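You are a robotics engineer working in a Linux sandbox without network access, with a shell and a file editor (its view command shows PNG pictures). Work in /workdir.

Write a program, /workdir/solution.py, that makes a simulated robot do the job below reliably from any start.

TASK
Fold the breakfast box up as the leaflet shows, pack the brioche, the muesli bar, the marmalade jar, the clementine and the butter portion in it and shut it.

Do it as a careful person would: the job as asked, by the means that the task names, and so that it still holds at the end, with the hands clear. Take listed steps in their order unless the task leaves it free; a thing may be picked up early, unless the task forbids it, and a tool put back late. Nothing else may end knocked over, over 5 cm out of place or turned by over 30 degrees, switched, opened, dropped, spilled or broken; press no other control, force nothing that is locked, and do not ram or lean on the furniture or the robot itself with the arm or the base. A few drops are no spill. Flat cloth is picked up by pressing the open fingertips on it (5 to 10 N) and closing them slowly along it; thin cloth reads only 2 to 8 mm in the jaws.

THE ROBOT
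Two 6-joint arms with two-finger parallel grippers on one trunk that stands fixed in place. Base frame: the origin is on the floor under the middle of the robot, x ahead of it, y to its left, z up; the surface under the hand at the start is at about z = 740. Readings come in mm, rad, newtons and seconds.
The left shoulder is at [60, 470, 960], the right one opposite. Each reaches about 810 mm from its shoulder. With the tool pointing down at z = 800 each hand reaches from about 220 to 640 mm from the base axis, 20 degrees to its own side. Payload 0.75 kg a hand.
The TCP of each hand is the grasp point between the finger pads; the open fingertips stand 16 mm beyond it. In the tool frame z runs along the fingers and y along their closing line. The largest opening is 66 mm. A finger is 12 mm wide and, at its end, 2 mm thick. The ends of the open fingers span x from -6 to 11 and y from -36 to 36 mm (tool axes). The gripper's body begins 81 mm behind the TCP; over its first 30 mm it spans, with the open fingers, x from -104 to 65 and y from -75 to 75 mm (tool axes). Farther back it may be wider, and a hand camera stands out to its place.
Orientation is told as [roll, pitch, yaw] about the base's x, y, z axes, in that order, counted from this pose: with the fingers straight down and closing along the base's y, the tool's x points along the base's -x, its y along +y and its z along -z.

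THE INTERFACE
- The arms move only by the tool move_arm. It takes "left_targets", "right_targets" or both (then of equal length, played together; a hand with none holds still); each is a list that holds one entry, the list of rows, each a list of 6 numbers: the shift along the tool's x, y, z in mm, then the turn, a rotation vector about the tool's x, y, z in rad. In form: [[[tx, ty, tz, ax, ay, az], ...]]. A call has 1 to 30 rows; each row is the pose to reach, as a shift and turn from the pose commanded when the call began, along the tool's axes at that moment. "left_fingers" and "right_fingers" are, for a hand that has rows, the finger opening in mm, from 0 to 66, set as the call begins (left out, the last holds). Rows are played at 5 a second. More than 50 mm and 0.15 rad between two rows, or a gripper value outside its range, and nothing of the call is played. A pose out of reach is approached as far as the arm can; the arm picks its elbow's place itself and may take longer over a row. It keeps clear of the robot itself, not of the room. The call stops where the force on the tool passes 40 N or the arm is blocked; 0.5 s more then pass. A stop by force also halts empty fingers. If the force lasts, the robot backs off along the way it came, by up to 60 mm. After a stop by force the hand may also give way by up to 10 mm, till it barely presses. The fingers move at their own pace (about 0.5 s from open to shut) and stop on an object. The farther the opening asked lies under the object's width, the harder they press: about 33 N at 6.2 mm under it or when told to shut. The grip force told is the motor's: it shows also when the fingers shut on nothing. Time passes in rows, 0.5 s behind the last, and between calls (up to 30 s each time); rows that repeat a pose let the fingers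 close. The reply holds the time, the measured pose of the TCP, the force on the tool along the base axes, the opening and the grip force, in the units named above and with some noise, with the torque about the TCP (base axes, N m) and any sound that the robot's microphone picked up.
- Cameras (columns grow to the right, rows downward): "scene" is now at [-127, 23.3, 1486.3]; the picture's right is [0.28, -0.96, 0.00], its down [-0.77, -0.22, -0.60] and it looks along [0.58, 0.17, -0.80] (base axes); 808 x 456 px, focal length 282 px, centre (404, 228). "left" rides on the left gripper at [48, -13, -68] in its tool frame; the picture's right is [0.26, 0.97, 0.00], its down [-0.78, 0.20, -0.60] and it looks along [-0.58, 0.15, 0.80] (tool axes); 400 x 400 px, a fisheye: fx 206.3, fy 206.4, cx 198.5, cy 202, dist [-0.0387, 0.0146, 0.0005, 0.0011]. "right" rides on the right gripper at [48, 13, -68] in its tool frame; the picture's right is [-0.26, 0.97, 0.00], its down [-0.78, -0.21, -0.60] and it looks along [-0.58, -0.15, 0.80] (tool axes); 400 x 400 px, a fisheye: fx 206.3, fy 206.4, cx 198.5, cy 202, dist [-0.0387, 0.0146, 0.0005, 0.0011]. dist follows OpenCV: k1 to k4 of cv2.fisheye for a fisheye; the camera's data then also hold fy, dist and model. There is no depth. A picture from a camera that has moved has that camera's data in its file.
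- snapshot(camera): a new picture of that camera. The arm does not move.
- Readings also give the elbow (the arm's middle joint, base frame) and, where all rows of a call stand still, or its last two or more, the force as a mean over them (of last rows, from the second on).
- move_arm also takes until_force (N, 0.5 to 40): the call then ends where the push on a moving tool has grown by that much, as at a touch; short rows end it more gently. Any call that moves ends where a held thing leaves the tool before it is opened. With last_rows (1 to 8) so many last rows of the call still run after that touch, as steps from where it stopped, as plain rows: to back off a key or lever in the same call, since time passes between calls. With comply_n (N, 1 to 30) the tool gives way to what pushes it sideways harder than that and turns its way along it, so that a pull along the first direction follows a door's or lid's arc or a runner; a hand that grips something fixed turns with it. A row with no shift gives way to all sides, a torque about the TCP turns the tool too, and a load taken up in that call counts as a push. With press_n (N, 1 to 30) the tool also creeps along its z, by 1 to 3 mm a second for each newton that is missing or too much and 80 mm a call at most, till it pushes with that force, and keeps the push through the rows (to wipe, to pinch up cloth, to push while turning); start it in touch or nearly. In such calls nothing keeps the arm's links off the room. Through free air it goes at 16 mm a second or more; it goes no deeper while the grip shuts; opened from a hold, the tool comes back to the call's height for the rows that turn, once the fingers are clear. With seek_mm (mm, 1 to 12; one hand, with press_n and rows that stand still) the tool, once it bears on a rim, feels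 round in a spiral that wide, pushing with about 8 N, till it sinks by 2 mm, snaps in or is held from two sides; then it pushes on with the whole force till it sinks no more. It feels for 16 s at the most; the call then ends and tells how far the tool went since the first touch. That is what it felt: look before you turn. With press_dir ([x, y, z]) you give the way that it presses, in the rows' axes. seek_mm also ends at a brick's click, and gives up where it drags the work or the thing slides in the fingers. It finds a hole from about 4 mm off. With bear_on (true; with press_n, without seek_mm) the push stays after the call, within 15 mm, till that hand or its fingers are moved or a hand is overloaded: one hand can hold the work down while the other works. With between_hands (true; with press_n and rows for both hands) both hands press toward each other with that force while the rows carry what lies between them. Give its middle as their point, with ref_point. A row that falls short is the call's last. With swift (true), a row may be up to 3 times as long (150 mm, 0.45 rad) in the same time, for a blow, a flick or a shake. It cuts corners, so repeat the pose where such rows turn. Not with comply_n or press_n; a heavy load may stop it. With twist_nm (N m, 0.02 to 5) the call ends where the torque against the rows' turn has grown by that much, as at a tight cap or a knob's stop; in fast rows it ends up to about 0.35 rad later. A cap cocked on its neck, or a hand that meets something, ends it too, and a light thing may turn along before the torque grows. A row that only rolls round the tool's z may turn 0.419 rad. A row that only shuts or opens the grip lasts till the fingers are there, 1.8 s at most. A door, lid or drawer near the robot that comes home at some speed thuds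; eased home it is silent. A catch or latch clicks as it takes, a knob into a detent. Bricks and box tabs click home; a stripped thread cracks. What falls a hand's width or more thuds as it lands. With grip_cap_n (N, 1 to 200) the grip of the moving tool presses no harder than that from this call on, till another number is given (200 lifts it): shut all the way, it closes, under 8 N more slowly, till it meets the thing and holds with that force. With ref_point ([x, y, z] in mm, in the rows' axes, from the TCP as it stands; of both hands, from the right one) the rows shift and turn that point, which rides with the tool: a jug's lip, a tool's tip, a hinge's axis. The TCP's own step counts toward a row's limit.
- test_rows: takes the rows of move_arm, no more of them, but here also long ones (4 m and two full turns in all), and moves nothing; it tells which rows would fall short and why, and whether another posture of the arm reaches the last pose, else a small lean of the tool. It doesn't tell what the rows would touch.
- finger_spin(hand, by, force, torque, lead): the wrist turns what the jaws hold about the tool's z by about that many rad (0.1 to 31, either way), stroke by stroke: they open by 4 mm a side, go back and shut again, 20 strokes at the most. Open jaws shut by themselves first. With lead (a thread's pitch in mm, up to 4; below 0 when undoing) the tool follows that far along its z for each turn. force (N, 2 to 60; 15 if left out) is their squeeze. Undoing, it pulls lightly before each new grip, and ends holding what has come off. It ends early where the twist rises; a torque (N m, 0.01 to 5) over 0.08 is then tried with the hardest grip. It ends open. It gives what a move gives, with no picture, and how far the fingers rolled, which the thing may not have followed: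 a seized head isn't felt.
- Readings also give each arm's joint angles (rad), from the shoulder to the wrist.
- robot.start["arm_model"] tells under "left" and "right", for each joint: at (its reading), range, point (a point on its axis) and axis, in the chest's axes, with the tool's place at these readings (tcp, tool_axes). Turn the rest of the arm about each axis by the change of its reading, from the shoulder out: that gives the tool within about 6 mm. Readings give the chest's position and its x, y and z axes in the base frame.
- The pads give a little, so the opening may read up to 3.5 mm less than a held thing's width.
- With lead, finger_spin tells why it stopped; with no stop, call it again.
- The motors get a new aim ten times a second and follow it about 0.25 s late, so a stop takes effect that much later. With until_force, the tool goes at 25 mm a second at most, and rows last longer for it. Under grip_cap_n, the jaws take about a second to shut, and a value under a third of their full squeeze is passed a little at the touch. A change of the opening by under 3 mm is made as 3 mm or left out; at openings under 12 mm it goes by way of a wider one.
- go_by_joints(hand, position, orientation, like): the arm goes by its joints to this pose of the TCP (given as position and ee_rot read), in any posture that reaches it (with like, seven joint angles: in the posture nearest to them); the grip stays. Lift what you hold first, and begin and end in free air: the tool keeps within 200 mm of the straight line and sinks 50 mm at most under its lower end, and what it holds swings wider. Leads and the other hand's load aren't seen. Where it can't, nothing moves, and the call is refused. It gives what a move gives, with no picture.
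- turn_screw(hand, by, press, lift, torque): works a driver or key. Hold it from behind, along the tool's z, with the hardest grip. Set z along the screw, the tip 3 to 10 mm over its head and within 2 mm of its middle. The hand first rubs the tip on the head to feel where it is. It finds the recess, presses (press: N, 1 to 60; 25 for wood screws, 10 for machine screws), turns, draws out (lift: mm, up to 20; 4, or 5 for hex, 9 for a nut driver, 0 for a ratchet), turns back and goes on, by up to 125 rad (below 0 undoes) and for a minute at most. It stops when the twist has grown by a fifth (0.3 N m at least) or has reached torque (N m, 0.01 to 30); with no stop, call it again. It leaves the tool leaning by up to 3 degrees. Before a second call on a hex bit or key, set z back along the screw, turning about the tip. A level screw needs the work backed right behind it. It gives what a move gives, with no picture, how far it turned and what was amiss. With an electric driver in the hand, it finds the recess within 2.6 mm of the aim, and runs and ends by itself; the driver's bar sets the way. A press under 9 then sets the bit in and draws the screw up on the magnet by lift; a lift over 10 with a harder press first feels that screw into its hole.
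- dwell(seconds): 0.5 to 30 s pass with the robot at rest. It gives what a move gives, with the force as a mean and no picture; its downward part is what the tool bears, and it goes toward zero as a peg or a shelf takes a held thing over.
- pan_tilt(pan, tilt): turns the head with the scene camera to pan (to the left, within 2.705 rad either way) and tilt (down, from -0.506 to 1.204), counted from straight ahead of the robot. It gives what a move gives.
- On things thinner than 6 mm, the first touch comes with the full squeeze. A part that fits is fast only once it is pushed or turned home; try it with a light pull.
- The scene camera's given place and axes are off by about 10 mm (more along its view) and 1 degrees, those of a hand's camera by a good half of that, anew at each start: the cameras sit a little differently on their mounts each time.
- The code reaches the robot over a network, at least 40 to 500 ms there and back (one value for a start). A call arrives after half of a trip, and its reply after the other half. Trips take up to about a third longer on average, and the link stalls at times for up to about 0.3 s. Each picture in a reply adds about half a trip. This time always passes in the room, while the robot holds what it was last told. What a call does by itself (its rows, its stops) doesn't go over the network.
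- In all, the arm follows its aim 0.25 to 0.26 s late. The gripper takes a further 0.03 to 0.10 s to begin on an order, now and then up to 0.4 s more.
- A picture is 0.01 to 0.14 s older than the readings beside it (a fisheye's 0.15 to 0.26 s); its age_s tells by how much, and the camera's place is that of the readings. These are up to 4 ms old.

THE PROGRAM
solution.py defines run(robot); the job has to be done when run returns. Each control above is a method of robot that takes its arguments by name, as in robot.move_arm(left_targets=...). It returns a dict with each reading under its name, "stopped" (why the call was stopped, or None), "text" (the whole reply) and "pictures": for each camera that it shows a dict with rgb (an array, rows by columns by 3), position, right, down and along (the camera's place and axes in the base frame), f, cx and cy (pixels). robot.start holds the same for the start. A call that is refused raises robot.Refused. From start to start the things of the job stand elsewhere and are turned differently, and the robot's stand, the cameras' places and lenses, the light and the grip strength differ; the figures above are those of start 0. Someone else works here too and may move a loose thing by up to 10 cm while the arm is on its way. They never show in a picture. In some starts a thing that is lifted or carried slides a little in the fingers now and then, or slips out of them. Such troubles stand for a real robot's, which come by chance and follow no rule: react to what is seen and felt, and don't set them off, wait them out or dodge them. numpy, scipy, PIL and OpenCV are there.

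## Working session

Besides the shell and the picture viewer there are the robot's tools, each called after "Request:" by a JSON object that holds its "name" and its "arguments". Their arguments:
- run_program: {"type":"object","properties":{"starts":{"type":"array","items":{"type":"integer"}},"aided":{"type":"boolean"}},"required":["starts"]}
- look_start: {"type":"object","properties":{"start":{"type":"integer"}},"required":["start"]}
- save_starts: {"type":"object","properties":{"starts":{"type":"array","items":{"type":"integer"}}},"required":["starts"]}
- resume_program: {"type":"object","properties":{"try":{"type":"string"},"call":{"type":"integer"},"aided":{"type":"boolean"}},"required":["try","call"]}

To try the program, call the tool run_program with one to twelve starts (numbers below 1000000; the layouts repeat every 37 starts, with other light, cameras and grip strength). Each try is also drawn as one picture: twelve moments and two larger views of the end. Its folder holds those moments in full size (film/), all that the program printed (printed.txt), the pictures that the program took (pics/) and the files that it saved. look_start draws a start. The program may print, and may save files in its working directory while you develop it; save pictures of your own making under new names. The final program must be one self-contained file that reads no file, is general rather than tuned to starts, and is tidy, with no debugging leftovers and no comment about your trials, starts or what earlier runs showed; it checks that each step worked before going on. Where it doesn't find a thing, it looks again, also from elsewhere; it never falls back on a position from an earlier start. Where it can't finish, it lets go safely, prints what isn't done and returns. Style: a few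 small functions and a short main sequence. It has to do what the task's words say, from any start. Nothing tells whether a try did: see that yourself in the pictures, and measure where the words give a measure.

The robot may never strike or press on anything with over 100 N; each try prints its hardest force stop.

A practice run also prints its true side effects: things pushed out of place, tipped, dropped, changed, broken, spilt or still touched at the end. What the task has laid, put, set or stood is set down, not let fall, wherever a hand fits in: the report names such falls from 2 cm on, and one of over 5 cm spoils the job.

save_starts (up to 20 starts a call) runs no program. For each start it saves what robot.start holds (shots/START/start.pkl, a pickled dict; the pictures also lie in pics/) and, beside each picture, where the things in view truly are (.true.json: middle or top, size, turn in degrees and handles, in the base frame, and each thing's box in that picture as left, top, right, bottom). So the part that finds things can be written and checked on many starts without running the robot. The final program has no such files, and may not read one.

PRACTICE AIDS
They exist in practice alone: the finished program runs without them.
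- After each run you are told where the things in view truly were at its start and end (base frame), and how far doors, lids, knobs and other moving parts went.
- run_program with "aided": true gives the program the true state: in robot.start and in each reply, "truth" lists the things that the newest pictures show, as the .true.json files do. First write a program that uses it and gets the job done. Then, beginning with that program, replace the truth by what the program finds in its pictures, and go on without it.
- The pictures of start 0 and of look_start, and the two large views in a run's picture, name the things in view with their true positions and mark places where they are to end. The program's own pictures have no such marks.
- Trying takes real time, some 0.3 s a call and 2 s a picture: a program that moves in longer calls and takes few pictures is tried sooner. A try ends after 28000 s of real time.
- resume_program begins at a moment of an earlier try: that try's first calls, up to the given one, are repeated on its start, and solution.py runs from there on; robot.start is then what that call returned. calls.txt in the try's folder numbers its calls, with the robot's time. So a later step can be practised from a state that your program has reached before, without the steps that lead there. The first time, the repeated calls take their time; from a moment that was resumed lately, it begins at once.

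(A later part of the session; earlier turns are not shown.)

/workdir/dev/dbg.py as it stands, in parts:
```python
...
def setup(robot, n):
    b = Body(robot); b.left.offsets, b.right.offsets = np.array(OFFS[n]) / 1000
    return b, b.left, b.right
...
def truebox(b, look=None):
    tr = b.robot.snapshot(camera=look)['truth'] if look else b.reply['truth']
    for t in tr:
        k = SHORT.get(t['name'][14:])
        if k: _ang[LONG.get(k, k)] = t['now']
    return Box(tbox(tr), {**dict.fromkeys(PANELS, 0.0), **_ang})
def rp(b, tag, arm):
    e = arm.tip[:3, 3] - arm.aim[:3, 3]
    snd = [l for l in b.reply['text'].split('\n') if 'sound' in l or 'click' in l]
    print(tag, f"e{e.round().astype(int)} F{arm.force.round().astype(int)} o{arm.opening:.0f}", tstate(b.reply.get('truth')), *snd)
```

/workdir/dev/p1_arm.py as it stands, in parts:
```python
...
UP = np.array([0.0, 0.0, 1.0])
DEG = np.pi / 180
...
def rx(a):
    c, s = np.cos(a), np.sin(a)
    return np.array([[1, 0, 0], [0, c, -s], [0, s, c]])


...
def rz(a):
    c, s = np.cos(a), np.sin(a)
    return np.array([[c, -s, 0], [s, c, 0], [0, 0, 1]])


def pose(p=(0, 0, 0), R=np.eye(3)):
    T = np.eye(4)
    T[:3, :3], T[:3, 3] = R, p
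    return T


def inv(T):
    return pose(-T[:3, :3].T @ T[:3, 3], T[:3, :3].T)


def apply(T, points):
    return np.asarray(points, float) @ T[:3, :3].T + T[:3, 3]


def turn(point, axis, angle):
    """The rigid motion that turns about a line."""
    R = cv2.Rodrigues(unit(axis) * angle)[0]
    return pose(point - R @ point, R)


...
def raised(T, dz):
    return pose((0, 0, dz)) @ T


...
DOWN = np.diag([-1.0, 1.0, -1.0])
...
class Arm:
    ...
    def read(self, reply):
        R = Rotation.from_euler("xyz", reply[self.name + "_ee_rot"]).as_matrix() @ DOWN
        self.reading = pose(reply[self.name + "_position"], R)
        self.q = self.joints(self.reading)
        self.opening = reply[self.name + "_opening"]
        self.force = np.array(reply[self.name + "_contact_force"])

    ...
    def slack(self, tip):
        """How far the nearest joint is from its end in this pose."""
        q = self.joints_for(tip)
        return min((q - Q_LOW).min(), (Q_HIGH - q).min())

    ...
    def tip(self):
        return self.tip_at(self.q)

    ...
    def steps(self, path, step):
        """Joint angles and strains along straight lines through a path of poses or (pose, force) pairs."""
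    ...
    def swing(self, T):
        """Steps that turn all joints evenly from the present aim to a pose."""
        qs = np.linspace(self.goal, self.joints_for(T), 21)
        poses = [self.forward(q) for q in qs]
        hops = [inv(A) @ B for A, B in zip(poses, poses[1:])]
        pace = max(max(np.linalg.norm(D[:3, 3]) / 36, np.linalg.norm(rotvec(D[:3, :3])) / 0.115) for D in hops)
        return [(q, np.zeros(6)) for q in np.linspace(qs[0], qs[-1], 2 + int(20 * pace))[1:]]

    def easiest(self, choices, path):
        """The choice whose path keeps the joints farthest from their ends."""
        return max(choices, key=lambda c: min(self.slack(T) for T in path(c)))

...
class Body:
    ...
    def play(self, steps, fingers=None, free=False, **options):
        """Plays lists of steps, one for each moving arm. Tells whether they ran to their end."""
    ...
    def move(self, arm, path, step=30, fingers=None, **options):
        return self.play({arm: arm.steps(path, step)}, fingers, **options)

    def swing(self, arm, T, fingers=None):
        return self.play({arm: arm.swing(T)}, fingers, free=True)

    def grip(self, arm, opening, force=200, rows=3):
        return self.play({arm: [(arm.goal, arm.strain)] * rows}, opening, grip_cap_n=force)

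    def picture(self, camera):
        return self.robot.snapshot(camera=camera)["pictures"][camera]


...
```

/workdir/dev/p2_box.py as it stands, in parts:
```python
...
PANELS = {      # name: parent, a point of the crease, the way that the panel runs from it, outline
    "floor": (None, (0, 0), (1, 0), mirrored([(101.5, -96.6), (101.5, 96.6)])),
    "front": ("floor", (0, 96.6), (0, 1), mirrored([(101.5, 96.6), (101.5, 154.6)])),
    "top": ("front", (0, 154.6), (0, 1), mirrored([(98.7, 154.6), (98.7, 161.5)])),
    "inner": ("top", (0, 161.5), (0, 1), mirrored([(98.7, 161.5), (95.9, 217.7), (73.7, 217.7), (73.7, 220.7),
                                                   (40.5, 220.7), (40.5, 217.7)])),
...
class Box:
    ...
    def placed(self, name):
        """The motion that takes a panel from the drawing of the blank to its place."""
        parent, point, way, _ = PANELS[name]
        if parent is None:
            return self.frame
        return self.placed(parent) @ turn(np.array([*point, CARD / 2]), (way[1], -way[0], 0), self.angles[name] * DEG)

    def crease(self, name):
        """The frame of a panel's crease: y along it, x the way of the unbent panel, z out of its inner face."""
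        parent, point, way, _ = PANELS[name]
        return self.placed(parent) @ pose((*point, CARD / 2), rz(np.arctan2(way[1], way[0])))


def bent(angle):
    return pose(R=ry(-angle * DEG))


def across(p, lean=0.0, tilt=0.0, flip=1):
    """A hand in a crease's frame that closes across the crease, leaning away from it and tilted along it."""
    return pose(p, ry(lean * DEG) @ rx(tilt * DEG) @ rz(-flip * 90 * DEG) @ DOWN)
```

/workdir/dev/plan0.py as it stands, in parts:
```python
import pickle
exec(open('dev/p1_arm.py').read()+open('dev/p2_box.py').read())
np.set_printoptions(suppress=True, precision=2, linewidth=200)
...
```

Request:
{"name": "resume_program", "arguments": {"try": "023_start26", "call": 28, "aided": true}}

```text
start 26: the program ran to its end; ended at 137 s after 50 calls; force stops 2, the hardest at 40 N; side effects: none; picture: runs/041_start26/film.png
truly, at the start (base frame, mm): breakfast box middle [423.0, -117.0, 741.0], turned 168.0 degrees; brioche middle [413.0, 219.0, 757.0], turned -7.0 degrees; breakfast box inside top [422.0, -119.0, 743.0], turned 168.0 degrees; muesli bar middle [411.0, 337.0, 749.0], turned 127.0 degrees; marmalade jar middle [664.0, 177.0, 760.0], turned 74.0 degrees; clementine middle [554.0, 393.0, 759.0], turned 70.0 degrees; butter portion middle [271.0, 197.0, 748.0], turned 11.0 degrees; breakfast box right side middle [295.0, -90.0, 741.0], turned to 0.0 degrees (shut 90.0, open 0.0); breakfast box right front ear middle [320.0, 30.0, 741.0], turned to -0.0 degrees (shut 90.0, open 0.0); breakfast box right back ear middle [270.0, -210.0, 741.0], turned to 0.0 degrees (shut 90.0, open 0.0); breakfast box front wall middle [449.0, 6.0, 741.0], turned to -0.0 degrees (shut 90.0, open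 0.0); breakfast box wall top middle [455.0, 38.0, 741.0], turned to -0.0 degrees (shut 90.0, open 0.0); breakfast box back wall middle [397.0, -240.0, 741.0], turned to -0.0 degrees (shut 90.0, open 0.0); breakfast box inner wall middle [462.0, 69.0, 741.0], turned to -0.0 degrees (shut 90.0, open 0.0); breakfast box right lid wing middle [254.0, -337.0, 741.0], turned to 0.0 degrees (shut 90.0, open 0.0); breakfast box left side middle [551.0, -144.0, 741.0], turned to 0.0 degrees (shut 90.0, open 0.0)
truly, at the end (base frame, mm): breakfast box middle [429.0, -266.0, 742.0], turned 173.0 degrees; brioche middle [413.0, 219.0, 757.0], turned -7.0 degrees; breakfast box inside top [428.0, -267.0, 743.0], turned 173.0 degrees; muesli bar middle [411.0, 337.0, 749.0], turned 127.0 degrees; marmalade jar middle [664.0, 177.0, 760.0], turned 74.0 degrees; clementine middle [554.0, 393.0, 759.0], turned 70.0 degrees; butter portion middle [271.0, 197.0, 748.0], turned 11.0 degrees; breakfast box right back ear middle [285.0, -372.0, 742.0], turned to 0.4 degrees (shut 90.0, open 0.0); breakfast box right side middle [299.0, -250.0, 741.0], turned to -0.0 degrees (shut 90.0, open 0.0); breakfast box back wall middle [414.0, -391.0, 742.0], turned to -0.0 degrees (shut 90.0, open 0.0); breakfast box right lid wing middle [280.0, -500.0, 742.0], turned to 0.0 degrees (shut 90.0, open 0.0); breakfast box lid middle [400.0, -510.0, 741.0], turned to 0.0 degrees (shut 90.0, open 0.0); breakfast box right front ear middle [313.0, -130.0, 750.0], turned to 16.8 degrees (shut 90.0, open 0.0); breakfast box left back ear middle [544.0, -401.0, 750.0], turned to 16.6 degrees (shut 90.0, open 0.0); breakfast box lid flap middle [386.0, -625.0, 741.0], turned to 0.0 degrees (shut 90.0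, open 0.0); breakfast box inner wall middle [451.0, -77.0, 742.0], turned to -0.0 degrees (shut 90.0, open 0.0)
truly, parts that move: breakfast box right side turns from 90 (shut) to 0 (open) degrees: 0 at the start, 0 to 0 on the way, -0 at the end; breakfast box right front ear turns from 90 (shut) to 0 (open) degrees: -0 at the start, -0 to 38.6 on the way, 16.8 at the end; breakfast box right back ear turns from 90 (shut) to 0 (open) degrees: 0 at the start, 0 to 0.4 on the way, 0.4 at the end; breakfast box front wall turns from 90 (shut) to 0 (open) degrees: -0 at the start, -0 to 0.1 on the way, 0 at the end; breakfast box wall top turns from 90 (shut) to 0 (open) degrees: -0 at the start, -0 to -0 on the way, -0 at the end; breakfast box back wall turns from 90 (shut) to 0 (open) degrees: -0 at the start, -0 to -0 on the way, -0 at the end; breakfast box inner wall turns from 90 (shut) to 0 (open) degrees: -0 at the start, -0 to -0 on the way, -0 at the end; breakfast box right lid wing turns from 90 (shut) to 0 (open) degrees: 0 at the start, 0 to 0 on the way, 0 at the end
0.2940491681316292
in e[11  7  1] F[-6 10 10] o48 box[420, -250, 742] -7 t0 
pinch e[ 2 -2  1] F[-2  2  7] o0 box[426, -260, 742] -9 t0 
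10 e[ 4 -2  2] F[  8 -10  -3] o0 box[426, -260, 742] -9 t0 
40 e[ 4 -1  0] F[ 2 -4 -5] o0 box[426, -260, 742] -9 t0 
100 e[ 3  1 -2] F[ 0 -1 -5] o0 box[426, -260, 742] -9 t0 
2 e[1 1 0] F[-6  8  7] o0 box[426, -260, 742] -9 t0 
near front ear 4 12 1 0.5715889871546527
pinch e[2 0 1] F[5 7 8] o58 box[427, -262, 742] -9 t0 nearFE=3 
8 e[ 0 -2 -1] F[4 8 6] o58 box[427, -263, 742] -9 t0 nearFE=8 
16 e[ 0 -3 -1] F[5 6 8] o58 box[426, -263, 742] -8 t0 nearFE=15 
26 e[ 0 -3  0] F[ 4  3 10] o58 box[426, -263, 742] -8 t0 nearFE=26 
40 e[ 1 -3  0] F[-5 -4 24] o57 box[426, -263, 742] -8 t0 nearFE=39 
off e[ 3 -2 -3] F[-4 -5  1] o66 box[426, -266, 742] -8 t0 nearFE=17 
far back ear 6 13 -1 0.4934126765343716
pinch e[ 0 -3  3] F[-10  -2  25] o55 box[426, -266, 742] -8 t0 farBE=2 
8 e[ 0 -3  1] F[-11  -3  24] o55 box[426, -266, 742] -8 t0 farBE=7 
16 e[ 0 -3  2] F[-12  -2  24] o54 box[426, -266, 742] -8 t0 farBE=15 
26 e[ 2 -3  2] F[-15  -4  25] o54 box[427, -267, 742] -8 t0 farBE=25 
40 e[ 3 -3  2] F[-16  -5  27] o54 box[428, -267, 742] -7 t0 farBE=38 
off e[ 0  0 -3] F[10  0 -2] o66 box[428, -267, 742] -7 t0 farBE=17 
near back ear 5 12 -1 0.22256455638453043
  !! stopped in row 6 (right hand): the force on the tool passed its limit at 40 N (the readings are from after the stop); the commanded pose is now the measured one
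pinch e[0 0 0] F[ 0 -2  8] o65 box[428, -267, 742] -7 t0 nearFE=17 farBE=17 
8 e[-2 -3  1] F[-9 -5 28] o64 box[428, -267, 742] -7 t0 nearFE=17 farBE=17 
16 e[-2 -3  1] F[-9 -6 32] o63 box[428, -267, 742] -7 t0 nearFE=17 farBE=17 
26 e[-2 -2  1] F[-12  -7  34] o61 box[428, -266, 742] -7 t0 nearFE=17 farBE=17 
  !! stopped in row 7 (right hand): the force on the tool passed its limit at 40 N (the readings are from after the stop); the commanded pose is now the measured one
40 e[0 0 0] F[ 0  2 11] o63 box[428, -266, 742] -7 t0 nearFE=17 farBE=17 
off e[-2  1 -3] F[ 4  2 -2] o66 box[429, -266, 742] -7 t0 nearFE=17 farBE=17
```

```bash
cd /workdir
cat > dev/e30.py <<'EOF'
def crack(b, name, y, width, cap, P, drag):
    R = b.right
    box = truebox(b, 'scene'); H = box.crease(name); c = width - 30
    def at(x, z, lean, a=0, d=0, f=None): return H @ pose((-d, 0, 0)) @ bent(a) @ across((x, y, z), lean, 0, f or flip)
    flip = R.easiest((1, -1), lambda f: [at(30, 0, 3, a, 0, f) for a in (0, 25, 50)])
    print(name, cap, P, flip, [round(R.slack(at(c, 0, 3, a, a)), 2) for a in (0, 25, 50)])
    b.swing(R, at(c + 1, 70, 4), 66); b.picture('right')
    b.move(R, [at(c + 1, 10, 4)], free=True, grip_cap_n=200)
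    b.move(R, [at(c + 1, 0.5, 4), (at(c, 0.5, 4), -4 * UP)], step=4)
    dz = apply(inv(H), R.tip[:3, 3])[2] - 0.7; H = raised(H, dz); print('dz', round(dz, 1))
    b.move(R, [(at(c, 0.5, 3, 0, d), -P * UP) for d in (3, 12)] + [(at(c, 0.5, 3, a, 12 + a * drag), -P * UP) for a in np.linspace(0, 4, 9)], step=4, fingers=30, grip_cap_n=cap); rp(b, 'pinch', R)
    for a in (12, 20, 30, 45):
        b.move(R, [(at(c, 0.5, 3, a, 12 + min(a, 35) * drag), -P * UP * (a < 40))], step=3); rp(b, a, R)
        if R.opening < 40: break
    else: b.robot.dwell(seconds=3)
    b.move(R, [R.aim, raised(R.aim, 5), at(c, 40, 0, 0, 50), at(c, 90, 0, 0, 50)], step=10, fingers=66, grip_cap_n=200); rp(b, 'off', R)
def run(robot):
    b, L, R = setup(robot, 26)
    b.play({R: R.steps([raised(R.tip, -30)], 30), L: L.steps([raised(L.tip, -30)], 30)}, free=True)
    crack(b, 'near', 0, 58, 6, 12, 0.7)
    crack(b, 'far wing', -20, 50, 6, 12, 0.7)
    crack(b, 'far', -40, 58, 6, 12, 0.7)
    crack(b, 'flap', 0, 50, 6, 12, 0.7)
    crack(b, 'near wing', 0, 50, 6, 12, 0.7)
    b.picture('scene')
EOF
./mk dev/e30.py
```

```text
(no output)
```

Request:
{"name": "resume_program", "arguments": {"try": "023_start26", "call": 28, "aided": true}}

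```text
start 26: the program ran to its end; ended at 145 s after 48 calls; force stops 0; side effects: none; picture: runs/042_start26/film.png
truly, at the start (base frame, mm): breakfast box middle [423.0, -117.0, 741.0], turned 168.0 degrees; brioche middle [413.0, 219.0, 757.0], turned -7.0 degrees; breakfast box inside top [422.0, -119.0, 743.0], turned 168.0 degrees; muesli bar middle [411.0, 337.0, 749.0], turned 127.0 degrees; marmalade jar middle [664.0, 177.0, 760.0], turned 74.0 degrees; clementine middle [554.0, 393.0, 759.0], turned 70.0 degrees; butter portion middle [271.0, 197.0, 748.0], turned 11.0 degrees; breakfast box right side middle [295.0, -90.0, 741.0], turned to 0.0 degrees (shut 90.0, open 0.0); breakfast box right front ear middle [320.0, 30.0, 741.0], turned to -0.0 degrees (shut 90.0, open 0.0); breakfast box right back ear middle [270.0, -210.0, 741.0], turned to 0.0 degrees (shut 90.0, open 0.0); breakfast box front wall middle [449.0, 6.0, 741.0], turned to -0.0 degrees (shut 90.0, open 0.0); breakfast box wall top middle [455.0, 38.0, 741.0], turned to -0.0 degrees (shut 90.0, open 0.0); breakfast box back wall middle [397.0, -240.0, 741.0], turned to -0.0 degrees (shut 90.0, open 0.0); breakfast box inner wall middle [462.0, 69.0, 741.0], turned to -0.0 degrees (shut 90.0, open 0.0); breakfast box right lid wing middle [254.0, -337.0, 741.0], turned to 0.0 degrees (shut 90.0, open 0.0); breakfast box left side middle [551.0, -144.0, 741.0], turned to 0.0 degrees (shut 90.0, open 0.0)
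truly, at the end (base frame, mm): breakfast box middle [410.0, -204.0, 742.0], turned 168.0 degrees; brioche middle [413.0, 219.0, 757.0], turned -7.0 degrees; breakfast box inside top [410.0, -206.0, 743.0], turned 168.0 degrees; muesli bar middle [411.0, 337.0, 749.0], turned 127.0 degrees; marmalade jar middle [664.0, 177.0, 760.0], turned 74.0 degrees; clementine middle [554.0, 393.0, 759.0], turned 70.0 degrees; butter portion middle [271.0, 197.0, 748.0], turned 11.0 degrees; breakfast box right lid wing middle [242.0, -424.0, 742.0], turned to 0.0 degrees (shut 90.0, open 0.0); breakfast box lid middle [360.0, -445.0, 741.0], turned to 0.0 degrees (shut 90.0, open 0.0); breakfast box lid flap middle [337.0, -556.0, 752.0], turned to 25.7 degrees (shut 90.0, open 0.0); breakfast box right back ear middle [258.0, -298.0, 742.0], turned to 0.0 degrees (shut 90.0, open 0.0); breakfast box back wall middle [385.0, -327.0, 742.0], turned to -0.0 degrees (shut 90.0, open 0.0); breakfast box left lid wing middle [477.0, -473.0, 742.0], turned to 0.2 degrees (shut 90.0, open 0.0); breakfast box left back ear middle [513.0, -350.0, 742.0], turned to 0.0 degrees (shut 90.0, open 0.0); breakfast box right side middle [282.0, -177.0, 742.0], turned to 0.0 degrees (shut 90.0, open 0.0); name card middle [328.0, 696.0, 766.0], turned -85.0 degrees
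truly, parts that move: breakfast box right side turns from 90 (shut) to 0 (open) degrees: 0 at the start, 0 to 11.2 on the way, 0 at the end; breakfast box right front ear turns from 90 (shut) to 0 (open) degrees: -0 at the start, -0 to -0 on the way, 0 at the end; breakfast box right back ear turns from 90 (shut) to 0 (open) degrees: 0 at the start, 0 to 0 on the way, 0 at the end; breakfast box front wall turns from 90 (shut) to 0 (open) degrees: -0 at the start, -0 to -0 on the way, 0 at the end; breakfast box wall top turns from 90 (shut) to 0 (open) degrees: -0 at the start, -0 to -0 on the way, 0 at the end; breakfast box back wall turns from 90 (shut) to 0 (open) degrees: -0 at the start, -0 to -0 on the way, -0 at the end; breakfast box inner wall turns from 90 (shut) to 0 (open) degrees: -0 at the start, -0 to -0 on the way, 0 at the end; breakfast box right lid wing turns from 90 (shut) to 0 (open) degrees: 0 at the start, 0 to 0 on the way, 0 at the end
near 6 12 1 [np.float64(0.38), np.float64(0.65), np.float64(0.34)]
dz 0.5
pinch e[-9  2  0] F[-13  -5  24] o55 box[426, -247, 741] -7 t0 near=4 
12 e[-9  4  0] F[-12  -4  24] o55 box[432, -246, 741] -8 t0 near=11 
20 e[-2  3 -4] F[-6 -1 13] o31 box[433, -245, 741] -8 t0 
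off e[ 0 -1 -2] F[ 0  0 -5] o66 box[452, -248, 742] -9 t0 
far wing 6 12 -1 [np.float64(0.48), np.float64(0.08), np.float64(-0.03)]
dz 2.5
pinch e[1 0 0] F[ 9 -2  8] o55 box[441, -245, 742] -10 t0 farW=4 
12 e[-6  2 -1] F[-1  0 13] o39 box[435, -244, 742] -10 t0 
off e[-1  4 -3] F[ 1  1 -4] o66 box[433, -242, 742] -11 t0 
far 6 12 1 [np.float64(0.35), np.float64(0.35), np.float64(0.45)]
dz 2.0
pinch e[ 2 -5  0] F[11  2  6] o55 box[419, -242, 741] -11 t0 far=3 
12 e[ 0 -6 -1] F[10  2  6] o55 box[412, -241, 741] -12 t0 far=10 
20 e[-6 -6 -4] F[3 0 5] o30 box[411, -241, 741] -12 t0 
off e[ 0  1 -3] F[ 0  0 -4] o66 box[401, -239, 742] -12 t0 
flap 6 12 -1 [np.float64(0.37), np.float64(0.49), np.float64(0.65)]
dz 1.2
pinch e[-2 -3  1] F[ 1 -4  5] o55 box[405, -227, 742] -12 t0 flap=4 
12 e[-3 -7  2] F[ 0 -6 14] o55 box[405, -226, 742] -12 t0 flap=14 
20 e[ -4 -13   3] F[-14  -7  33] o54 box[405, -226, 742] -12 t0 flap=23 
30 e[ -3 -16   4] F[-12 -11  35] o53 box[406, -223, 742] -12 t0 flap=34 
45 e[ -2 -12   6] F[-6 -8 18] o52 box[408, -217, 742] -12 t0 flap=51 
off e[ 0  2 -1] F[ 0  1 -4] o66 box[410, -204, 742] -12 t0 flap=26 
near wing 6 12 1 [np.float64(0.08), np.float64(0.69), np.float64(0.55)]
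  !! right hand out of reach, approached as far as the arm can: row 2 (row 2: the arm would meet the robot's body; short by 23.0 mm and 0.0 rad)
  !! right hand out of reach, approached as far as the arm can: row 1 (row 1: the arm would meet the robot's body; short by 8.0 mm and 0.017 rad)
dz 52.1
pinch e[-9 -3 -7] F[-4 -2  2] o32 box[410, -204, 742] -12 t0 flap=26 
12 e[-7 -1 -7] F[-5 -1  2] o32 box[410, -204, 742] -12 t0 flap=26 
off e[-2  0 -4] F[ 2  1 -4] o66 box[410, -204, 742] -12 t0 flap=26
```

```bash
cd /workdir && python - <<'EOF'
s = open('dev/p1_arm.py').read()
s = s.replace('''    def swing(self, arm, T, fingers=None):''', '''    def bear(self, arm, path, force, step=4, fingers=None, **options):
        """Follows a path while the robot itself keeps the hand pressed down with this force."""
        down = [float(x) for x in -arm.told[2, :3]]
        done = self.move(arm, [(T, -force * UP) for T in path], step, fingers, press_n=force, press_dir=down, **options)
        arm.checks = 0
        return done

    def swing(self, arm, T, fingers=None):''')
open('dev/p1_arm.py', 'w').write(s)
EOF
cat > dev/e30.py <<'EOF'
def crack(b, name, y, width, cap, P, drag):
    R = b.right
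    box = truebox(b, 'scene'); H = box.crease(name); c = width - 30
    def at(x, z, lean, a=0, d=0, f=None): return H @ pose((-d, 0, 0)) @ bent(a) @ across((x, y, z), lean, 0, f or flip)
    flip = R.easiest((1, -1), lambda f: [at(30, 0, 3, a, 0, f) for a in (0, 25, 50)])
    print(name, cap, P, flip, [float(round(R.slack(at(c, 0, 3, a, a)), 2)) for a in (0, 25, 50)])
    b.swing(R, at(c + 1, 70, 4), 66); b.picture('right')
    b.move(R, [at(c + 1, 10, 4)], free=True, grip_cap_n=200)
    b.move(R, [at(c + 1, 0.5, 4), (at(c, 0.5, 4), -4 * UP)], step=4)
    dz = apply(inv(H), R.tip[:3, 3])[2] - 0.7; H = raised(H, dz); print('dz', round(dz, 1))
    b.bear(R, [at(c, 0.5, 3, 0, d) for d in (3, 12)], P)
    b.bear(R, [at(c, 0.5, 3, a, 12 + a * drag) for a in np.linspace(0, 4, 9)], P, fingers=30, grip_cap_n=cap); rp(b, 'pinch', R)
    for a in (16, 30, 45):
        b.bear(R, [at(c, 0.5, 3, a, 12 + min(a, 35) * drag)], P, 3); rp(b, a, R)
        if R.opening < 40: break
    else: b.robot.dwell(seconds=3)
    b.move(R, [R.aim, raised(R.aim, 5), at(c, 40, 0, 0, 50), at(c, 90, 0, 0, 50)], step=10, fingers=66, grip_cap_n=200, free=True); rp(b, 'off', R)
def run(robot):
    b, L, R = setup(robot, 26)
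    b.play({R: R.steps([raised(R.tip, -30)], 30), L: L.steps([raised(L.tip, -30)], 30)}, free=True)
    crack(b, 'near', 0, 58, 6, 12, 0.7)
    crack(b, 'far wing', -20, 50, 6, 12, 0.7)
    crack(b, 'far', -40, 58, 6, 12, 0.7)
    crack(b, 'flap', 0, 50, 6, 12, 0.7)
    b.picture('scene')
EOF
./mk dev/e30.py
```

```text
(no output)
```

Request:
{"name": "resume_program", "arguments": {"try": "023_start26", "call": 28, "aided": true}}

```text
start 26: the program ran to its end; ended at 138 s after 39 calls; force stops 0; side effects: none; picture: runs/043_start26/film.png
truly, at the start (base frame, mm): breakfast box middle [423.0, -117.0, 741.0], turned 168.0 degrees; brioche middle [413.0, 219.0, 757.0], turned -7.0 degrees; breakfast box inside top [422.0, -119.0, 743.0], turned 168.0 degrees; muesli bar middle [411.0, 337.0, 749.0], turned 127.0 degrees; marmalade jar middle [664.0, 177.0, 760.0], turned 74.0 degrees; clementine middle [554.0, 393.0, 759.0], turned 70.0 degrees; butter portion middle [271.0, 197.0, 748.0], turned 11.0 degrees; breakfast box right side middle [295.0, -90.0, 741.0], turned to 0.0 degrees (shut 90.0, open 0.0); breakfast box right front ear middle [320.0, 30.0, 741.0], turned to -0.0 degrees (shut 90.0, open 0.0); breakfast box right back ear middle [270.0, -210.0, 741.0], turned to 0.0 degrees (shut 90.0, open 0.0); breakfast box front wall middle [449.0, 6.0, 741.0], turned to -0.0 degrees (shut 90.0, open 0.0); breakfast box wall top middle [455.0, 38.0, 741.0], turned to -0.0 degrees (shut 90.0, open 0.0); breakfast box back wall middle [397.0, -240.0, 741.0], turned to -0.0 degrees (shut 90.0, open 0.0); breakfast box inner wall middle [462.0, 69.0, 741.0], turned to -0.0 degrees (shut 90.0, open 0.0); breakfast box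 right lid wing middle [254.0, -337.0, 741.0], turned to 0.0 degrees (shut 90.0, open 0.0); breakfast box left side middle [551.0, -144.0, 741.0], turned to 0.0 degrees (shut 90.0, open 0.0)
truly, at the end (base frame, mm): breakfast box middle [424.0, -216.0, 742.0], turned 170.0 degrees; brioche middle [413.0, 219.0, 757.0], turned -7.0 degrees; breakfast box inside top [424.0, -218.0, 743.0], turned 170.0 degrees; muesli bar middle [411.0, 337.0, 749.0], turned 127.0 degrees; marmalade jar middle [664.0, 177.0, 760.0], turned 74.0 degrees; clementine middle [554.0, 393.0, 759.0], turned 70.0 degrees; butter portion middle [271.0, 197.0, 748.0], turned 11.0 degrees; breakfast box lid flap middle [363.0, -573.0, 745.0], turned to 8.5 degrees (shut 90.0, open 0.0); breakfast box lid middle [383.0, -459.0, 741.0], turned to -0.0 degrees (shut 90.0, open 0.0); breakfast box left lid wing middle [500.0, -483.0, 742.0], turned to 0.1 degrees (shut 90.0, open 0.0); breakfast box right lid wing middle [264.0, -443.0, 742.0], turned to 0.0 degrees (shut 90.0, open 0.0); breakfast box back wall middle [403.0, -340.0, 741.0], turned to 0.0 degrees (shut 90.0, open 0.0); breakfast box right back ear middle [275.0, -315.0, 742.0], turned to 0.0 degrees (shut 90.0, open 0.0); breakfast box left back ear middle [532.0, -359.0, 742.0], turned to 0.0 degrees (shut 90.0, open 0.0); name card middle [328.0, 696.0, 766.0], turned -85.0 degrees; name card middle [376.0, 701.0, 766.0], turned -85.0 degrees
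truly, parts that move: breakfast box right side turns from 90 (shut) to 0 (open) degrees: 0 at the start, 0 to 3.5 on the way, 0.7 at the end; breakfast box right front ear turns from 90 (shut) to 0 (open) degrees: -0 at the start, -0 to -0 on the way, 0 at the end; breakfast box right back ear turns from 90 (shut) to 0 (open) degrees: 0 at the start, 0 to 0 on the way, 0 at the end; breakfast box front wall turns from 90 (shut) to 0 (open) degrees: -0 at the start, -0 to -0 on the way, 0 at the end; breakfast box wall top turns from 90 (shut) to 0 (open) degrees: -0 at the start, -0 to -0 on the way, 0 at the end; breakfast box back wall turns from 90 (shut) to 0 (open) degrees: -0 at the start, -0 to -0 on the way, 0 at the end; breakfast box inner wall turns from 90 (shut) to 0 (open) degrees: -0 at the start, -0 to -0 on the way, 0 at the end; breakfast box right lid wing turns from 90 (shut) to 0 (open) degrees: 0 at the start, 0 to 0 on the way, 0 at the end
near 6 12 1 [0.38, 0.65, 0.34]
dz -0.8
pinch e[-8 -2  2] F[-7 -2 11] o59 box[426, -247, 741] -7 t0 near=4 
16 e[-2 -1 -1] F[-4 -1  8] o31 box[428, -247, 741] -7 t0 
off e[ 0 -1  3] F[ 0  0 -5] o66 box[438, -247, 742] -8 t0 
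far wing 6 12 -1 [0.51, 0.06, -0.05]
dz 2.3
pinch e[7 0 1] F[10 -2 14] o64 box[435, -246, 742] -9 t0 farW=6 
16 e[0 1 0] F[-2  0 22] o38 box[433, -245, 742] -9 t0 
off e[  0   5 -10] F[ 1  1 -5] o66 box[430, -244, 742] -9 t0 
far 6 12 1 [0.35, 0.33, 0.44]
dz 2.0
pinch e[ 6 -6  0] F[10  2 11] o63 box[425, -244, 741] -10 t0 far=4 
16 e[-1 -5 -3] F[-6 -2 22] o32 box[423, -243, 741] -10 t0 
off e[  0  -2 -13] F[ 1  0 -4] o66 box[417, -242, 741] -10 t0 
flap 6 12 -1 [0.42, 0.52, 0.63]
dz 1.3
pinch e[-4 -6  0] F[ 2 -6  9] o61 box[417, -235, 742] -10 t0 flap=4 
16 e[ -4 -12   3] F[-5 -8 23] o60 box[420, -233, 742] -10 t0 flap=19 
30 e[0 1 1] F[-1 -1  6] o37 box[423, -221, 742] -10 t0 flap=8 
off e[-1  1  4] F[ 0 -1 -4] o66 box[424, -216, 742] -10 t0 flap=8
```

```bash
cd /workdir
cat > dev/e31.py <<'EOF'
def lift_ear(b, name):
    R = b.right
    box = truebox(b, 'scene'); H = box.crease(name)
    y = apply(inv(H) @ box.frame, (126.5 * np.sign(PANELS[name][1][0]), 0, 0))[1]
    def at(x, z, lean, a=0, f=None): return H @ bent(a) @ across((x, y, z), lean, 0, f or flip)
    flip = R.easiest((1, -1), lambda f: [at(30, 0, 3, a, f) for a in (0, 25, 50)])
    print(name, flip, [float(round(R.slack(at(30, 0, 3, a)), 2)) for a in (0, 25, 50)])
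    b.swing(R, at(31, 70, 4), 66); b.picture('right')
    b.move(R, [at(31, 10, 4)], free=True, grip_cap_n=200)
    b.move(R, [at(31, 0.5, 4), (at(30, 0.5, 4), -4 * UP)], step=4)
    dz = apply(inv(H), R.tip[:3, 3])[2] - 0.7; H = raised(H, dz); print('dz', round(dz, 1))
    b.move(R, [(at(27, 0.5, 2.5), -9 * UP)], step=4)
    b.move(R, [(at(27, 0.5, l), -9 * UP) for l in np.linspace(2.5, 0, 9)], step=4, fingers=30, grip_cap_n=5); rp(b, 'pinch', R)
    b.move(R, [(at(28, 0.5, 3, a), -np.interp(a, (25, 50), (9, 3)) * UP) for a in range(4, 53, 4)], step=4); rp(b, 'roll', R)
    b.robot.dwell(seconds=2)
    b.move(R, [raised(R.aim, 6), raised(R.aim, 8), raised(R.aim, 10), at(30, 50, 3, 45), at(30, 90, 0)], step=15, fingers=66, grip_cap_n=200, free=True); rp(b, 'off', R)
def side(b, name, ear):
    R = b.right
    box = truebox(b); H = box.crease(name)
    p = apply(inv(H) @ box.placed(ear), (130.85 * np.sign(PANELS[ear][1][0]), (93.2 + 32) * np.sign(PANELS[ear][1][1]), 1.5))
    def at(x, y, z, lean=0, a=0, f=None): return H @ bent(a) @ across((x, y, z), lean, 0, f or flip)
    flip = R.easiest((1, -1), lambda f: [at(*p, 0, a, f) for a in (0, 30, 58)])
    print(name, p, flip, [float(round(R.slack(at(*p, 0, a)), 2)) for a in (0, 30, 58)])
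    x, y = p[:2]; z = 6
    b.swing(R, at(x, y, 80), 66); b.move(R, [at(x, y, z)], step=10, free=True)
    b.grip(R, 30, 16, rows=4); rp(b, 'pinch', R)
    b.move(R, [(at(x, y, z, 0, a), -3 * UP) for a in range(2, 59, 4)], step=6); rp(b, 'roll', R)
    b.robot.dwell(seconds=3)
    b.move(R, [at(x, y, z + 3, 0, 58)] * 3 + [at(x, y, 45, 0, 45), at(x, y * .5, 90)], step=12, fingers=66, grip_cap_n=200, free=True); rp(b, 'off', R)
    y *= .3
    for k in range(4):
        H = truebox(b).crease(name)
        b.move(R, [at(28, y, 70), at(28, y, 6, 4)][k > 0:], step=12, fingers=66, grip_cap_n=10); rp(b, 'back', R)
        for w in (50, 42, 34, 26, 18, 10, 0):
            b.move(R, [at(w / 2 - 1, y, 3, 3)] * 2, step=8, fingers=w)
            if R.opening > w + 4: break
        rp(b, w, R)
        w = R.opening
        b.move(R, [raised(at(w / 2 - 1, y, 0, 0, a), 4) for a in range(0, 45, 4)], step=8, fingers=max(0, w - 3)); rp(b, 'roll', R)
        b.robot.dwell(seconds=3.5)
        if w < 8: break
    b.move(R, [at(0, y, 5, 0, 5)], step=8)
    b.move(R, [at(0, y, 8, 8), at(0, y, 9, 8), at(10, y, 80, 8)], step=15, fingers=50); rp(b, 'left', R)
def run(robot):
    b, L, R = setup(robot, 26)
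    b.play({R: R.steps([raised(R.tip, -30)], 30), L: L.steps([raised(L.tip, -30)], 30)}, free=True)
    lift_ear(b, 'near front ear'); side(b, 'near', 'near front ear')
    lift_ear(b, 'far back ear'); side(b, 'far', 'far back ear')
    b.picture('scene')
EOF
./mk dev/e31.py
```

```text
(no output)
```

Request:
{"name": "resume_program", "arguments": {"try": "023_start26", "call": 28, "aided": true}}

```text
start 26: the program ran to its end; ended at 202 s after 65 calls; force stops 0; side effects: none; picture: runs/044_start26/film.png
truly, at the start (base frame, mm): breakfast box middle [423.0, -117.0, 741.0], turned 168.0 degrees; brioche middle [413.0, 219.0, 757.0], turned -7.0 degrees; breakfast box inside top [422.0, -119.0, 743.0], turned 168.0 degrees; muesli bar middle [411.0, 337.0, 749.0], turned 127.0 degrees; marmalade jar middle [664.0, 177.0, 760.0], turned 74.0 degrees; clementine middle [554.0, 393.0, 759.0], turned 70.0 degrees; butter portion middle [271.0, 197.0, 748.0], turned 11.0 degrees; breakfast box right side middle [295.0, -90.0, 741.0], turned to 0.0 degrees (shut 90.0, open 0.0); breakfast box right front ear middle [320.0, 30.0, 741.0], turned to -0.0 degrees (shut 90.0, open 0.0); breakfast box right back ear middle [270.0, -210.0, 741.0], turned to 0.0 degrees (shut 90.0, open 0.0); breakfast box front wall middle [449.0, 6.0, 741.0], turned to -0.0 degrees (shut 90.0, open 0.0); breakfast box wall top middle [455.0, 38.0, 741.0], turned to -0.0 degrees (shut 90.0, open 0.0); breakfast box back wall middle [397.0, -240.0, 741.0], turned to -0.0 degrees (shut 90.0, open 0.0); breakfast box inner wall middle [462.0, 69.0, 741.0], turned to -0.0 degrees (shut 90.0, open 0.0); breakfast box right lid wing middle [254.0, -337.0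, 741.0], turned to 0.0 degrees (shut 90.0, open 0.0); breakfast box left side middle [551.0, -144.0, 741.0], turned to 0.0 degrees (shut 90.0, open 0.0)
truly, at the end (base frame, mm): breakfast box middle [422.0, -242.0, 742.0], turned 171.0 degrees; brioche middle [413.0, 219.0, 757.0], turned -7.0 degrees; breakfast box inside top [422.0, -244.0, 743.0], turned 171.0 degrees; muesli bar middle [411.0, 337.0, 749.0], turned 127.0 degrees; marmalade jar middle [664.0, 177.0, 760.0], turned 74.0 degrees; clementine middle [554.0, 393.0, 759.0], turned 70.0 degrees; butter portion middle [271.0, 197.0, 748.0], turned 11.0 degrees; breakfast box left side middle [531.0, -259.0, 769.0], turned to 72.8 degrees (shut 90.0, open 0.0); breakfast box left back ear middle [508.0, -379.0, 771.0], turned to 9.8 degrees (shut 90.0, open 0.0); breakfast box left front ear middle [550.0, -138.0, 769.0], turned to -0.4 degrees (shut 90.0, open 0.0); breakfast box back wall middle [403.0, -366.0, 742.0], turned to -0.0 degrees (shut 90.0, open 0.0); breakfast box front wall middle [442.0, -118.0, 742.0], turned to 0.6 degrees (shut 90.0, open 0.0); breakfast box left lid wing middle [503.0, -507.0, 742.0], turned to 0.0 degrees (shut 90.0, open 0.0); breakfast box wall top middle [447.0, -86.0, 742.0], turned to 0.6 degrees (shut 90.0, open 0.0); breakfast box lid middle [385.0, -485.0, 741.0], turned to 0.0 degrees (shut 90.0, open 0.0); breakfast box right side middle [293.0, -222.0, 742.0], turned to 0.3 degrees (shut 90.0, open 0.0)
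truly, parts that move: breakfast box right side turns from 90 (shut) to 0 (open) degrees: 0 at the start, 0 to 0.3 on the way, 0.3 at the end; breakfast box right front ear turns from 90 (shut) to 0 (open) degrees: -0 at the start, -0 to 7.1 on the way, 7.1 at the end; breakfast box right back ear turns from 90 (shut) to 0 (open) degrees: 0 at the start, 0 to 0.3 on the way, 0.3 at the end; breakfast box front wall turns from 90 (shut) to 0 (open) degrees: -0 at the start, -0 to 0.7 on the way, 0.6 at the end; breakfast box wall top turns from 90 (shut) to 0 (open) degrees: -0 at the start, -0 to 0.6 on the way, 0.6 at the end; breakfast box back wall turns from 90 (shut) to 0 (open) degrees: -0 at the start, -0.3 to -0 on the way, -0 at the end; breakfast box inner wall turns from 90 (shut) to 0 (open) degrees: -0 at the start, -0 to -0 on the way, 0 at the end; breakfast box right lid wing turns from 90 (shut) to 0 (open) degrees: 0 at the start, 0 to 0 on the way, 0 at the end
near front ear 1 [0.57, 0.23, 0.46]
dz -0.2
pinch e[ 1 -1  1] F[4 6 6] o64 box[419, -248, 742] -7 t0 nearFE=3 
roll e[-1 -5 -7] F[0 2 3] o30 box[418, -247, 742] -7 t0 nearFE=7 
off e[ 2 -2 -2] F[-4 -5  0] o66 box[419, -251, 742] -6 t0 nearFE=7 
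near [  29.4 -125.     3.9] -1 [0.39, 0.44, 0.11]
pinch e[ 1 -2 -1] F[0 0 3] o32 box[419, -251, 742] -6 t0 nearFE=5 
roll e[ 1  1 -7] F[-7 -5  3] o30 box[419, -251, 742] -6 t0 nearFE=7 
off e[-1  2 -2] F[ 4  5 -3] o66 box[422, -250, 742] -7 t0 nearFE=7 
back e[ 0 -2  1] F[ 1 -1  2] o66 box[422, -250, 742] -7 t0 nearFE=7 
0 e[0 0 1] F[-3 -4  3] o0 box[422, -250, 742] -7 t0 nearFE=7 
roll e[-1  0  1] F[-6 -4  3] o0 box[422, -250, 742] -7 t0 nearFE=7 
left e[ 1 -1 -1] F[ 1  1 -4] o49 box[423, -250, 742] -7 t0 nearFE=7 
far back ear -1 [0.49, 0.39, 0.16]
dz 2.4
pinch e[-1 -1  0] F[-10  -2  19] o63 box[423, -250, 742] -7 t0 farBE=2 
roll e[ 2 -2  1] F[-6 -3  8] o56 box[425, -251, 742] -6 t0 farBE=51 
off e[0 0 0] F[10  0 -2] o66 box[425, -251, 742] -6 t0 farBE=25 
far [  29.3 -122.2   13.5] -1 [0.49, 0.1, 0.48]
pinch e[ 0  0 -2] F[1 1 4] o52 box[425, -251, 742] -6 t0 farBE=24 
roll e[-2 -3 -2] F[0 0 9] o52 box[423, -246, 742] -9 t0 farBE=16 far=56 
off e[ 0  0 -1] F[-7 -2  1] o66 box[419, -245, 742] -9 t0 far=28 farBE=20 
back e[0 1 1] F[-8 -3  2] o66 box[419, -245, 742] -9 t0 far=28 farBE=20 
26 e[ 6 -3  9] F[10  2  2] o31 box[412, -244, 741] -9 t0 far=41 farBE=20 
roll e[ 5  3 13] F[-5 -2 19] o31 box[425, -240, 741] -9 t0 far=88 farBE=20 
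back e[0 0 0] F[-7 -3  0] o66 box[416, -241, 742] -9 t0 far=49 farBE=20 
0 e[ 1 -1  2] F[10  3  0] o3 box[423, -241, 741] -10 t0 far=81 farBE=20 
roll e[0 0 1] F[ 0 -1  5] o4 box[426, -239, 742] -10 t0 far=126 
left e[-2  0 -2] F[ 0  0 -4] o50 box[422, -242, 742] -9 t0 far=73 farBE=10
```

```bash
cd /workdir
python - <<'EOF'
s = open('/workdir/dev/e31.py').read()
s = s[:s.index('def run')].replace('-9 * UP', '-12 * UP').replace('(9, 3)', '(12, 4)')
open('/workdir/dev/f1.py', 'w').write(s)
EOF
cat > dev/e32.py <<'EOF'
def ear(b, name):
    R = b.right
    box = truebox(b, 'scene'); H = box.crease(name); a0 = box.angles[name]
    up = np.sign(H[2, 1])
    def at(a, r=40, f=None): return H @ bent(a) @ pose((34, r * up, 0), rx(-90 * DEG * up) @ rz(((f or flip) - 1) * 90 * DEG) @ DOWN)
    flip = R.easiest((1, -1), lambda f: [at(a, 40, f) for a in range(0, 151, 10)])
    print(name, flip, [float(round(R.slack(at(a)), 2)) for a in (0, 50, 100, 150)])
    b.swing(R, raised(at(a0, 70), 50), 30); b.picture('right')
    b.move(R, [at(a0, 70), at(a0)], step=10, free=True)
    b.grip(R, 0, 200, rows=1); rp(b, 'grip', R)
    b.move(R, [(at(a), -4 * UP * (a < 60)) for a in np.linspace(a0, 148, 28)], step=10); rp(b, 'roll', R)
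    b.robot.dwell(seconds=3)
    b.move(R, [at(a) for a in np.linspace(148, 88, 12)], step=10); rp(b, 'back', R)
    b.move(R, [at(88), at(88), at(88, 70), raised(at(88, 70), 50)], step=15, fingers=24, free=True); rp(b, 'off', R)
def run(robot):
    b, L, R = setup(robot, 26)
    b.play({R: R.steps([raised(R.tip, 30)], 30)}, free=True)
    lift_ear(b, 'near front ear'); side(b, 'near', 'near front ear')
    for n in ('near front ear', 'far front ear', 'far back ear', 'near back ear'): ear(b, n)
    b.picture('scene')
EOF
./mk dev/f1.py dev/e32.py
```

```text
(no output)
```

Request:
{"name": "resume_program", "arguments": {"try": "044_start26", "call": 93, "aided": true}}

```text
start 26: the program ran to its end; ended at 389 s after 73 calls; force stops 0; side effects: none; picture: runs/045_start26/film.png
truly, at the start (base frame, mm): breakfast box middle [423.0, -117.0, 741.0], turned 168.0 degrees; brioche middle [413.0, 219.0, 757.0], turned -7.0 degrees; breakfast box inside top [422.0, -119.0, 743.0], turned 168.0 degrees; muesli bar middle [411.0, 337.0, 749.0], turned 127.0 degrees; marmalade jar middle [664.0, 177.0, 760.0], turned 74.0 degrees; clementine middle [554.0, 393.0, 759.0], turned 70.0 degrees; butter portion middle [271.0, 197.0, 748.0], turned 11.0 degrees; breakfast box right side middle [295.0, -90.0, 741.0], turned to 0.0 degrees (shut 90.0, open 0.0); breakfast box right front ear middle [320.0, 30.0, 741.0], turned to -0.0 degrees (shut 90.0, open 0.0); breakfast box right back ear middle [270.0, -210.0, 741.0], turned to 0.0 degrees (shut 90.0, open 0.0); breakfast box front wall middle [449.0, 6.0, 741.0], turned to -0.0 degrees (shut 90.0, open 0.0); breakfast box wall top middle [455.0, 38.0, 741.0], turned to -0.0 degrees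 (shut 90.0, open 0.0); breakfast box back wall middle [397.0, -240.0, 741.0], turned to -0.0 degrees (shut 90.0, open 0.0); breakfast box inner wall middle [462.0, 69.0, 741.0], turned to -0.0 degrees (shut 90.0, open 0.0); breakfast box right lid wing middle [254.0, -337.0, 741.0], turned to 0.0 degrees (shut 90.0, open 0.0); breakfast box left side middle [551.0, -144.0, 741.0], turned to 0.0 degrees (shut 90.0, open 0.0)
truly, at the end (base frame, mm): breakfast box middle [426.0, -232.0, 742.0], turned 170.0 degrees; brioche middle [413.0, 219.0, 757.0], turned -7.0 degrees; breakfast box inside top [425.0, -234.0, 743.0], turned 170.0 degrees; muesli bar middle [411.0, 337.0, 749.0], turned 127.0 degrees; marmalade jar middle [664.0, 177.0, 760.0], turned 74.0 degrees; clementine middle [554.0, 393.0, 759.0], turned 70.0 degrees; butter portion middle [271.0, 197.0, 748.0], turned 11.0 degrees; breakfast box right back ear middle [328.0, -313.0, 778.0], turned to 82.7 degrees (shut 90.0, open 0.0); breakfast box right side middle [318.0, -213.0, 770.0], turned to 73.3 degrees (shut 90.0, open 0.0); breakfast box back wall middle [404.0, -356.0, 742.0], turned to -0.2 degrees (shut 90.0, open 0.0); breakfast box left back ear middle [491.0, -342.0, 778.0], turned to 82.4 degrees (shut 90.0, open 0.0); breakfast box right lid wing middle [264.0, -457.0, 742.0], turned to 0.3 degrees (shut 90.0, open 0.0); breakfast box right front ear middle [362.0, -123.0, 778.0], turned to 84.2 degrees (shut 90.0, open 0.0); breakfast box lid middle [383.0, -474.0, 741.0], turned to 0.2 degrees (shut 90.0, open 0.0); breakfast box left side middle [535.0, -251.0, 769.0], turned to 71.8 degrees (shut 90.0, open 0.0); breakfast box front wall middle [447.0, -108.0, 742.0], turned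 to 0.5 degrees (shut 90.0, open 0.0)
truly, parts that move: breakfast box right side turns from 90 (shut) to 0 (open) degrees: 0 at the start, 0 to 127.3 on the way, 73.3 at the end; breakfast box right front ear turns from 90 (shut) to 0 (open) degrees: -0 at the start, -0 to 147 on the way, 84.2 at the end; breakfast box right back ear turns from 90 (shut) to 0 (open) degrees: 0 at the start, -0.9 to 144.2 on the way, 82.7 at the end; breakfast box front wall turns from 90 (shut) to 0 (open) degrees: -0 at the start, -4.1 to 0.9 on the way, 0.5 at the end; breakfast box wall top turns from 90 (shut) to 0 (open) degrees: -0 at the start, -0 to 1.8 on the way, 1.2 at the end; breakfast box back wall turns from 90 (shut) to 0 (open) degrees: -0 at the start, -1.3 to 1 on the way, -0.2 at the end; breakfast box inner wall turns from 90 (shut) to 0 (open) degrees: -0 at the start, -0 to 1.4 on the way, 1.3 at the end; breakfast box right lid wing turns from 90 (shut) to 0 (open) degrees: 0 at the start, 0 to 0.3 on the way, 0.3 at the end
 e[-1  0  0] F[ 4  5 -6] o66 box[432, -244, 742] -11 t0 near=44 nearFE=24 far=72 
  !! stopped in row 2 (right hand): the held thing left the tool; the commanded pose is now the measured one
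0 e[-1  2  1] F[-3 -4  2] o3 box[430, -242, 742] -10 t0 near=81 nearFE=24 far=72 
roll e[1 1 2] F[-5 -3  4] o3 box[428, -242, 743] -10 t1 near=127 nearFE=7 front=-4 top=2 inner=1 far=72 
left e[-1  0  0] F[ 0  0 -4] o50 box[429, -244, 742] -10 t0 near=73 nearFE=14 top=1 inner=1 far=72 
near front ear 1 [0.65, 0.66, 0.6, 0.53]
grip e[1 2 2] F[-4 -5  4] o2 box[429, -244, 742] -10 t0 nearFE=13 top=1 near=73 inner=1 far=72 
roll e[ 3 -1  3] F[3 3 3] o2 box[428, -243, 741] -10 t0 nearFE=147 near=75 top=1 inner=1 far=72 
back e[2 1 3] F[-3 -5  4] o2 box[428, -243, 741] -10 t0 nearFE=88 near=73 top=1 inner=1 far=72 
off e[0 1 0] F[ 0  2 -5] o24 box[428, -243, 742] -10 t0 nearFE=84 near=73 top=1 inner=1 far=72 
far front ear -1 [-0.11, -0.1, -0.07, -0.02]
  !! right hand out of reach, approached as far as the arm can: row 10 (row 10: joint 2 at its end (1 is at the shoulder); short by 10.0 mm and 0.0 rad)
grip e[3 1 8] F[-1  0  0] o0 box[428, -243, 742] -10 t0 far=72 top=1 inner=1 nearFE=84 farBE=10 near=73 
  !! right hand out of reach, approached as far as the arm can: row 3 (row 3: joint 2 at its end (1 is at the shoulder); short by 4.0 mm and 0.017 rad)
roll e[0 0 0] F[-4 -2  1] o0 box[428, -243, 742] -10 t0 far=72 top=1 inner=1 nearFE=84 near=73 farBE=10 
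back e[-1  0 -2] F[4 1 0] o0 box[428, -243, 742] -10 t0 far=72 top=1 inner=1 nearFE=84 farBE=10 near=73 
off e[0 2 6] F[-1 -1 -2] o24 box[428, -243, 742] -10 t0 far=72 top=1 inner=1 nearFE=84 farBE=10 near=73 
far back ear -1 [0.4, 0.47, 0.46, 0.38]
grip e[-2  0 -3] F[6 1 5] o2 box[428, -243, 742] -10 t0 farBE=9 far=72 near=73 
roll e[-1  1  0] F[-9 -3  3] o2 box[435, -239, 743] -13 t1 farBE=144 far=72 back=-1 near=73 
back e[-2  0 -2] F[ 9  3 -4] o2 box[434, -239, 742] -13 t0 farBE=85 far=72 near=73 
off e[-1  0 -1] F[ 2  1 -4] o24 box[434, -239, 742] -13 t0 farBE=83 far=72 near=73 
near back ear -1 [0.24, 0.28, 0.32, 0.35]
grip e[ 1 -2 -2] F[1 1 1] o2 box[435, -238, 743] -13 t1 near=73 farBE=82 nearFE=84 far=72 
roll e[ 1 -1  0] F[-2 -4  2] o2 box[426, -233, 742] -9 t1 nearBE=144 near=74 nearFE=84 farBE=82 far=72 
back e[-1 -1 -1] F[ 3  3 -5] o2 box[425, -232, 742] -10 t0 nearBE=86 near=74 farBE=82 nearFE=84 far=72 
off e[ 0  0 -1] F[ 0  0 -4] o24 box[426, -232, 742] -10 t0 nearBE=83 near=73 farBE=82 nearFE=84 far=72
```

```bash
cd /workdir
python - <<'EOF'
s = open('/workdir/dev/e32.py').read()
s = s[:s.index('def run')]
s += '''def take_side(b, A, name, v, tilt=0):
    box = truebox(b, 'scene'); H = box.crease(name); a = box.angles[name]; s = np.sign(PANELS[name][1][0])
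    def at(r, f=None): return H @ bent(a - 90) @ across((0, v * s, r), 0, -tilt * s, f or flip)
    flip = A.easiest((1, -1), lambda f: [at(36, f)]); print('take', name, flip, round(A.slack(at(36)), 2))
    b.swing(A, raised(at(70), 50), 36); b.picture(A.name); b.move(A, [at(70), at(36)], step=10, free=True); b.grip(A, 0, 200, rows=1); rp(b, 'grip', A)
    return inv(truebox(b).frame) @ A.tip
def let_go(b, A, w=30):
    T = A.aim; b.move(A, [T, T, T @ pose((0, 0, -35)), raised(T @ pose((0, 0, -35)), 50)], step=15, fingers=w, free=True, grip_cap_n=200); rp(b, 'let go', A)
'''
open('/workdir/dev/f1.py', 'a').write(s)
EOF
cat > dev/e33.py <<'EOF'
def run(robot):
    b, L, R = setup(robot, 26)
    b.play({R: R.steps([raised(R.tip, 30)], 30), L: L.steps([raised(L.tip, 20)], 30)}, free=True)
    G = take_side(b, R, 'near', 0)
    b.move(R, [pose((370, -280, 742), rz(-18 * DEG)) @ G], step=10); let_go(b, R)
    ear(b, 'far front ear')
    G = take_side(b, R, 'near', 0)
    W = pose((400, -190, 740), rz(0 * DEG))
    b.move(R, [raised(W, 2) @ G], step=10); rp(b, 'moved', R); b.picture('scene')
    for a in (2, 4, 6):
        b.move(R, [W @ turn(np.array([0, -388, 0]), (1, 0, 0), a * DEG) @ G], step=10); tr = robot.snapshot(camera='scene')['truth']
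        print(a, [(t['name'][14:], t['centre']) for t in tr if t['name'][14:] in ('inner wall', 'left side', 'right side', 'lid flap')])
    b.picture('left')
EOF
./mk dev/f1.py dev/e33.py
```

```text
(no output)
```

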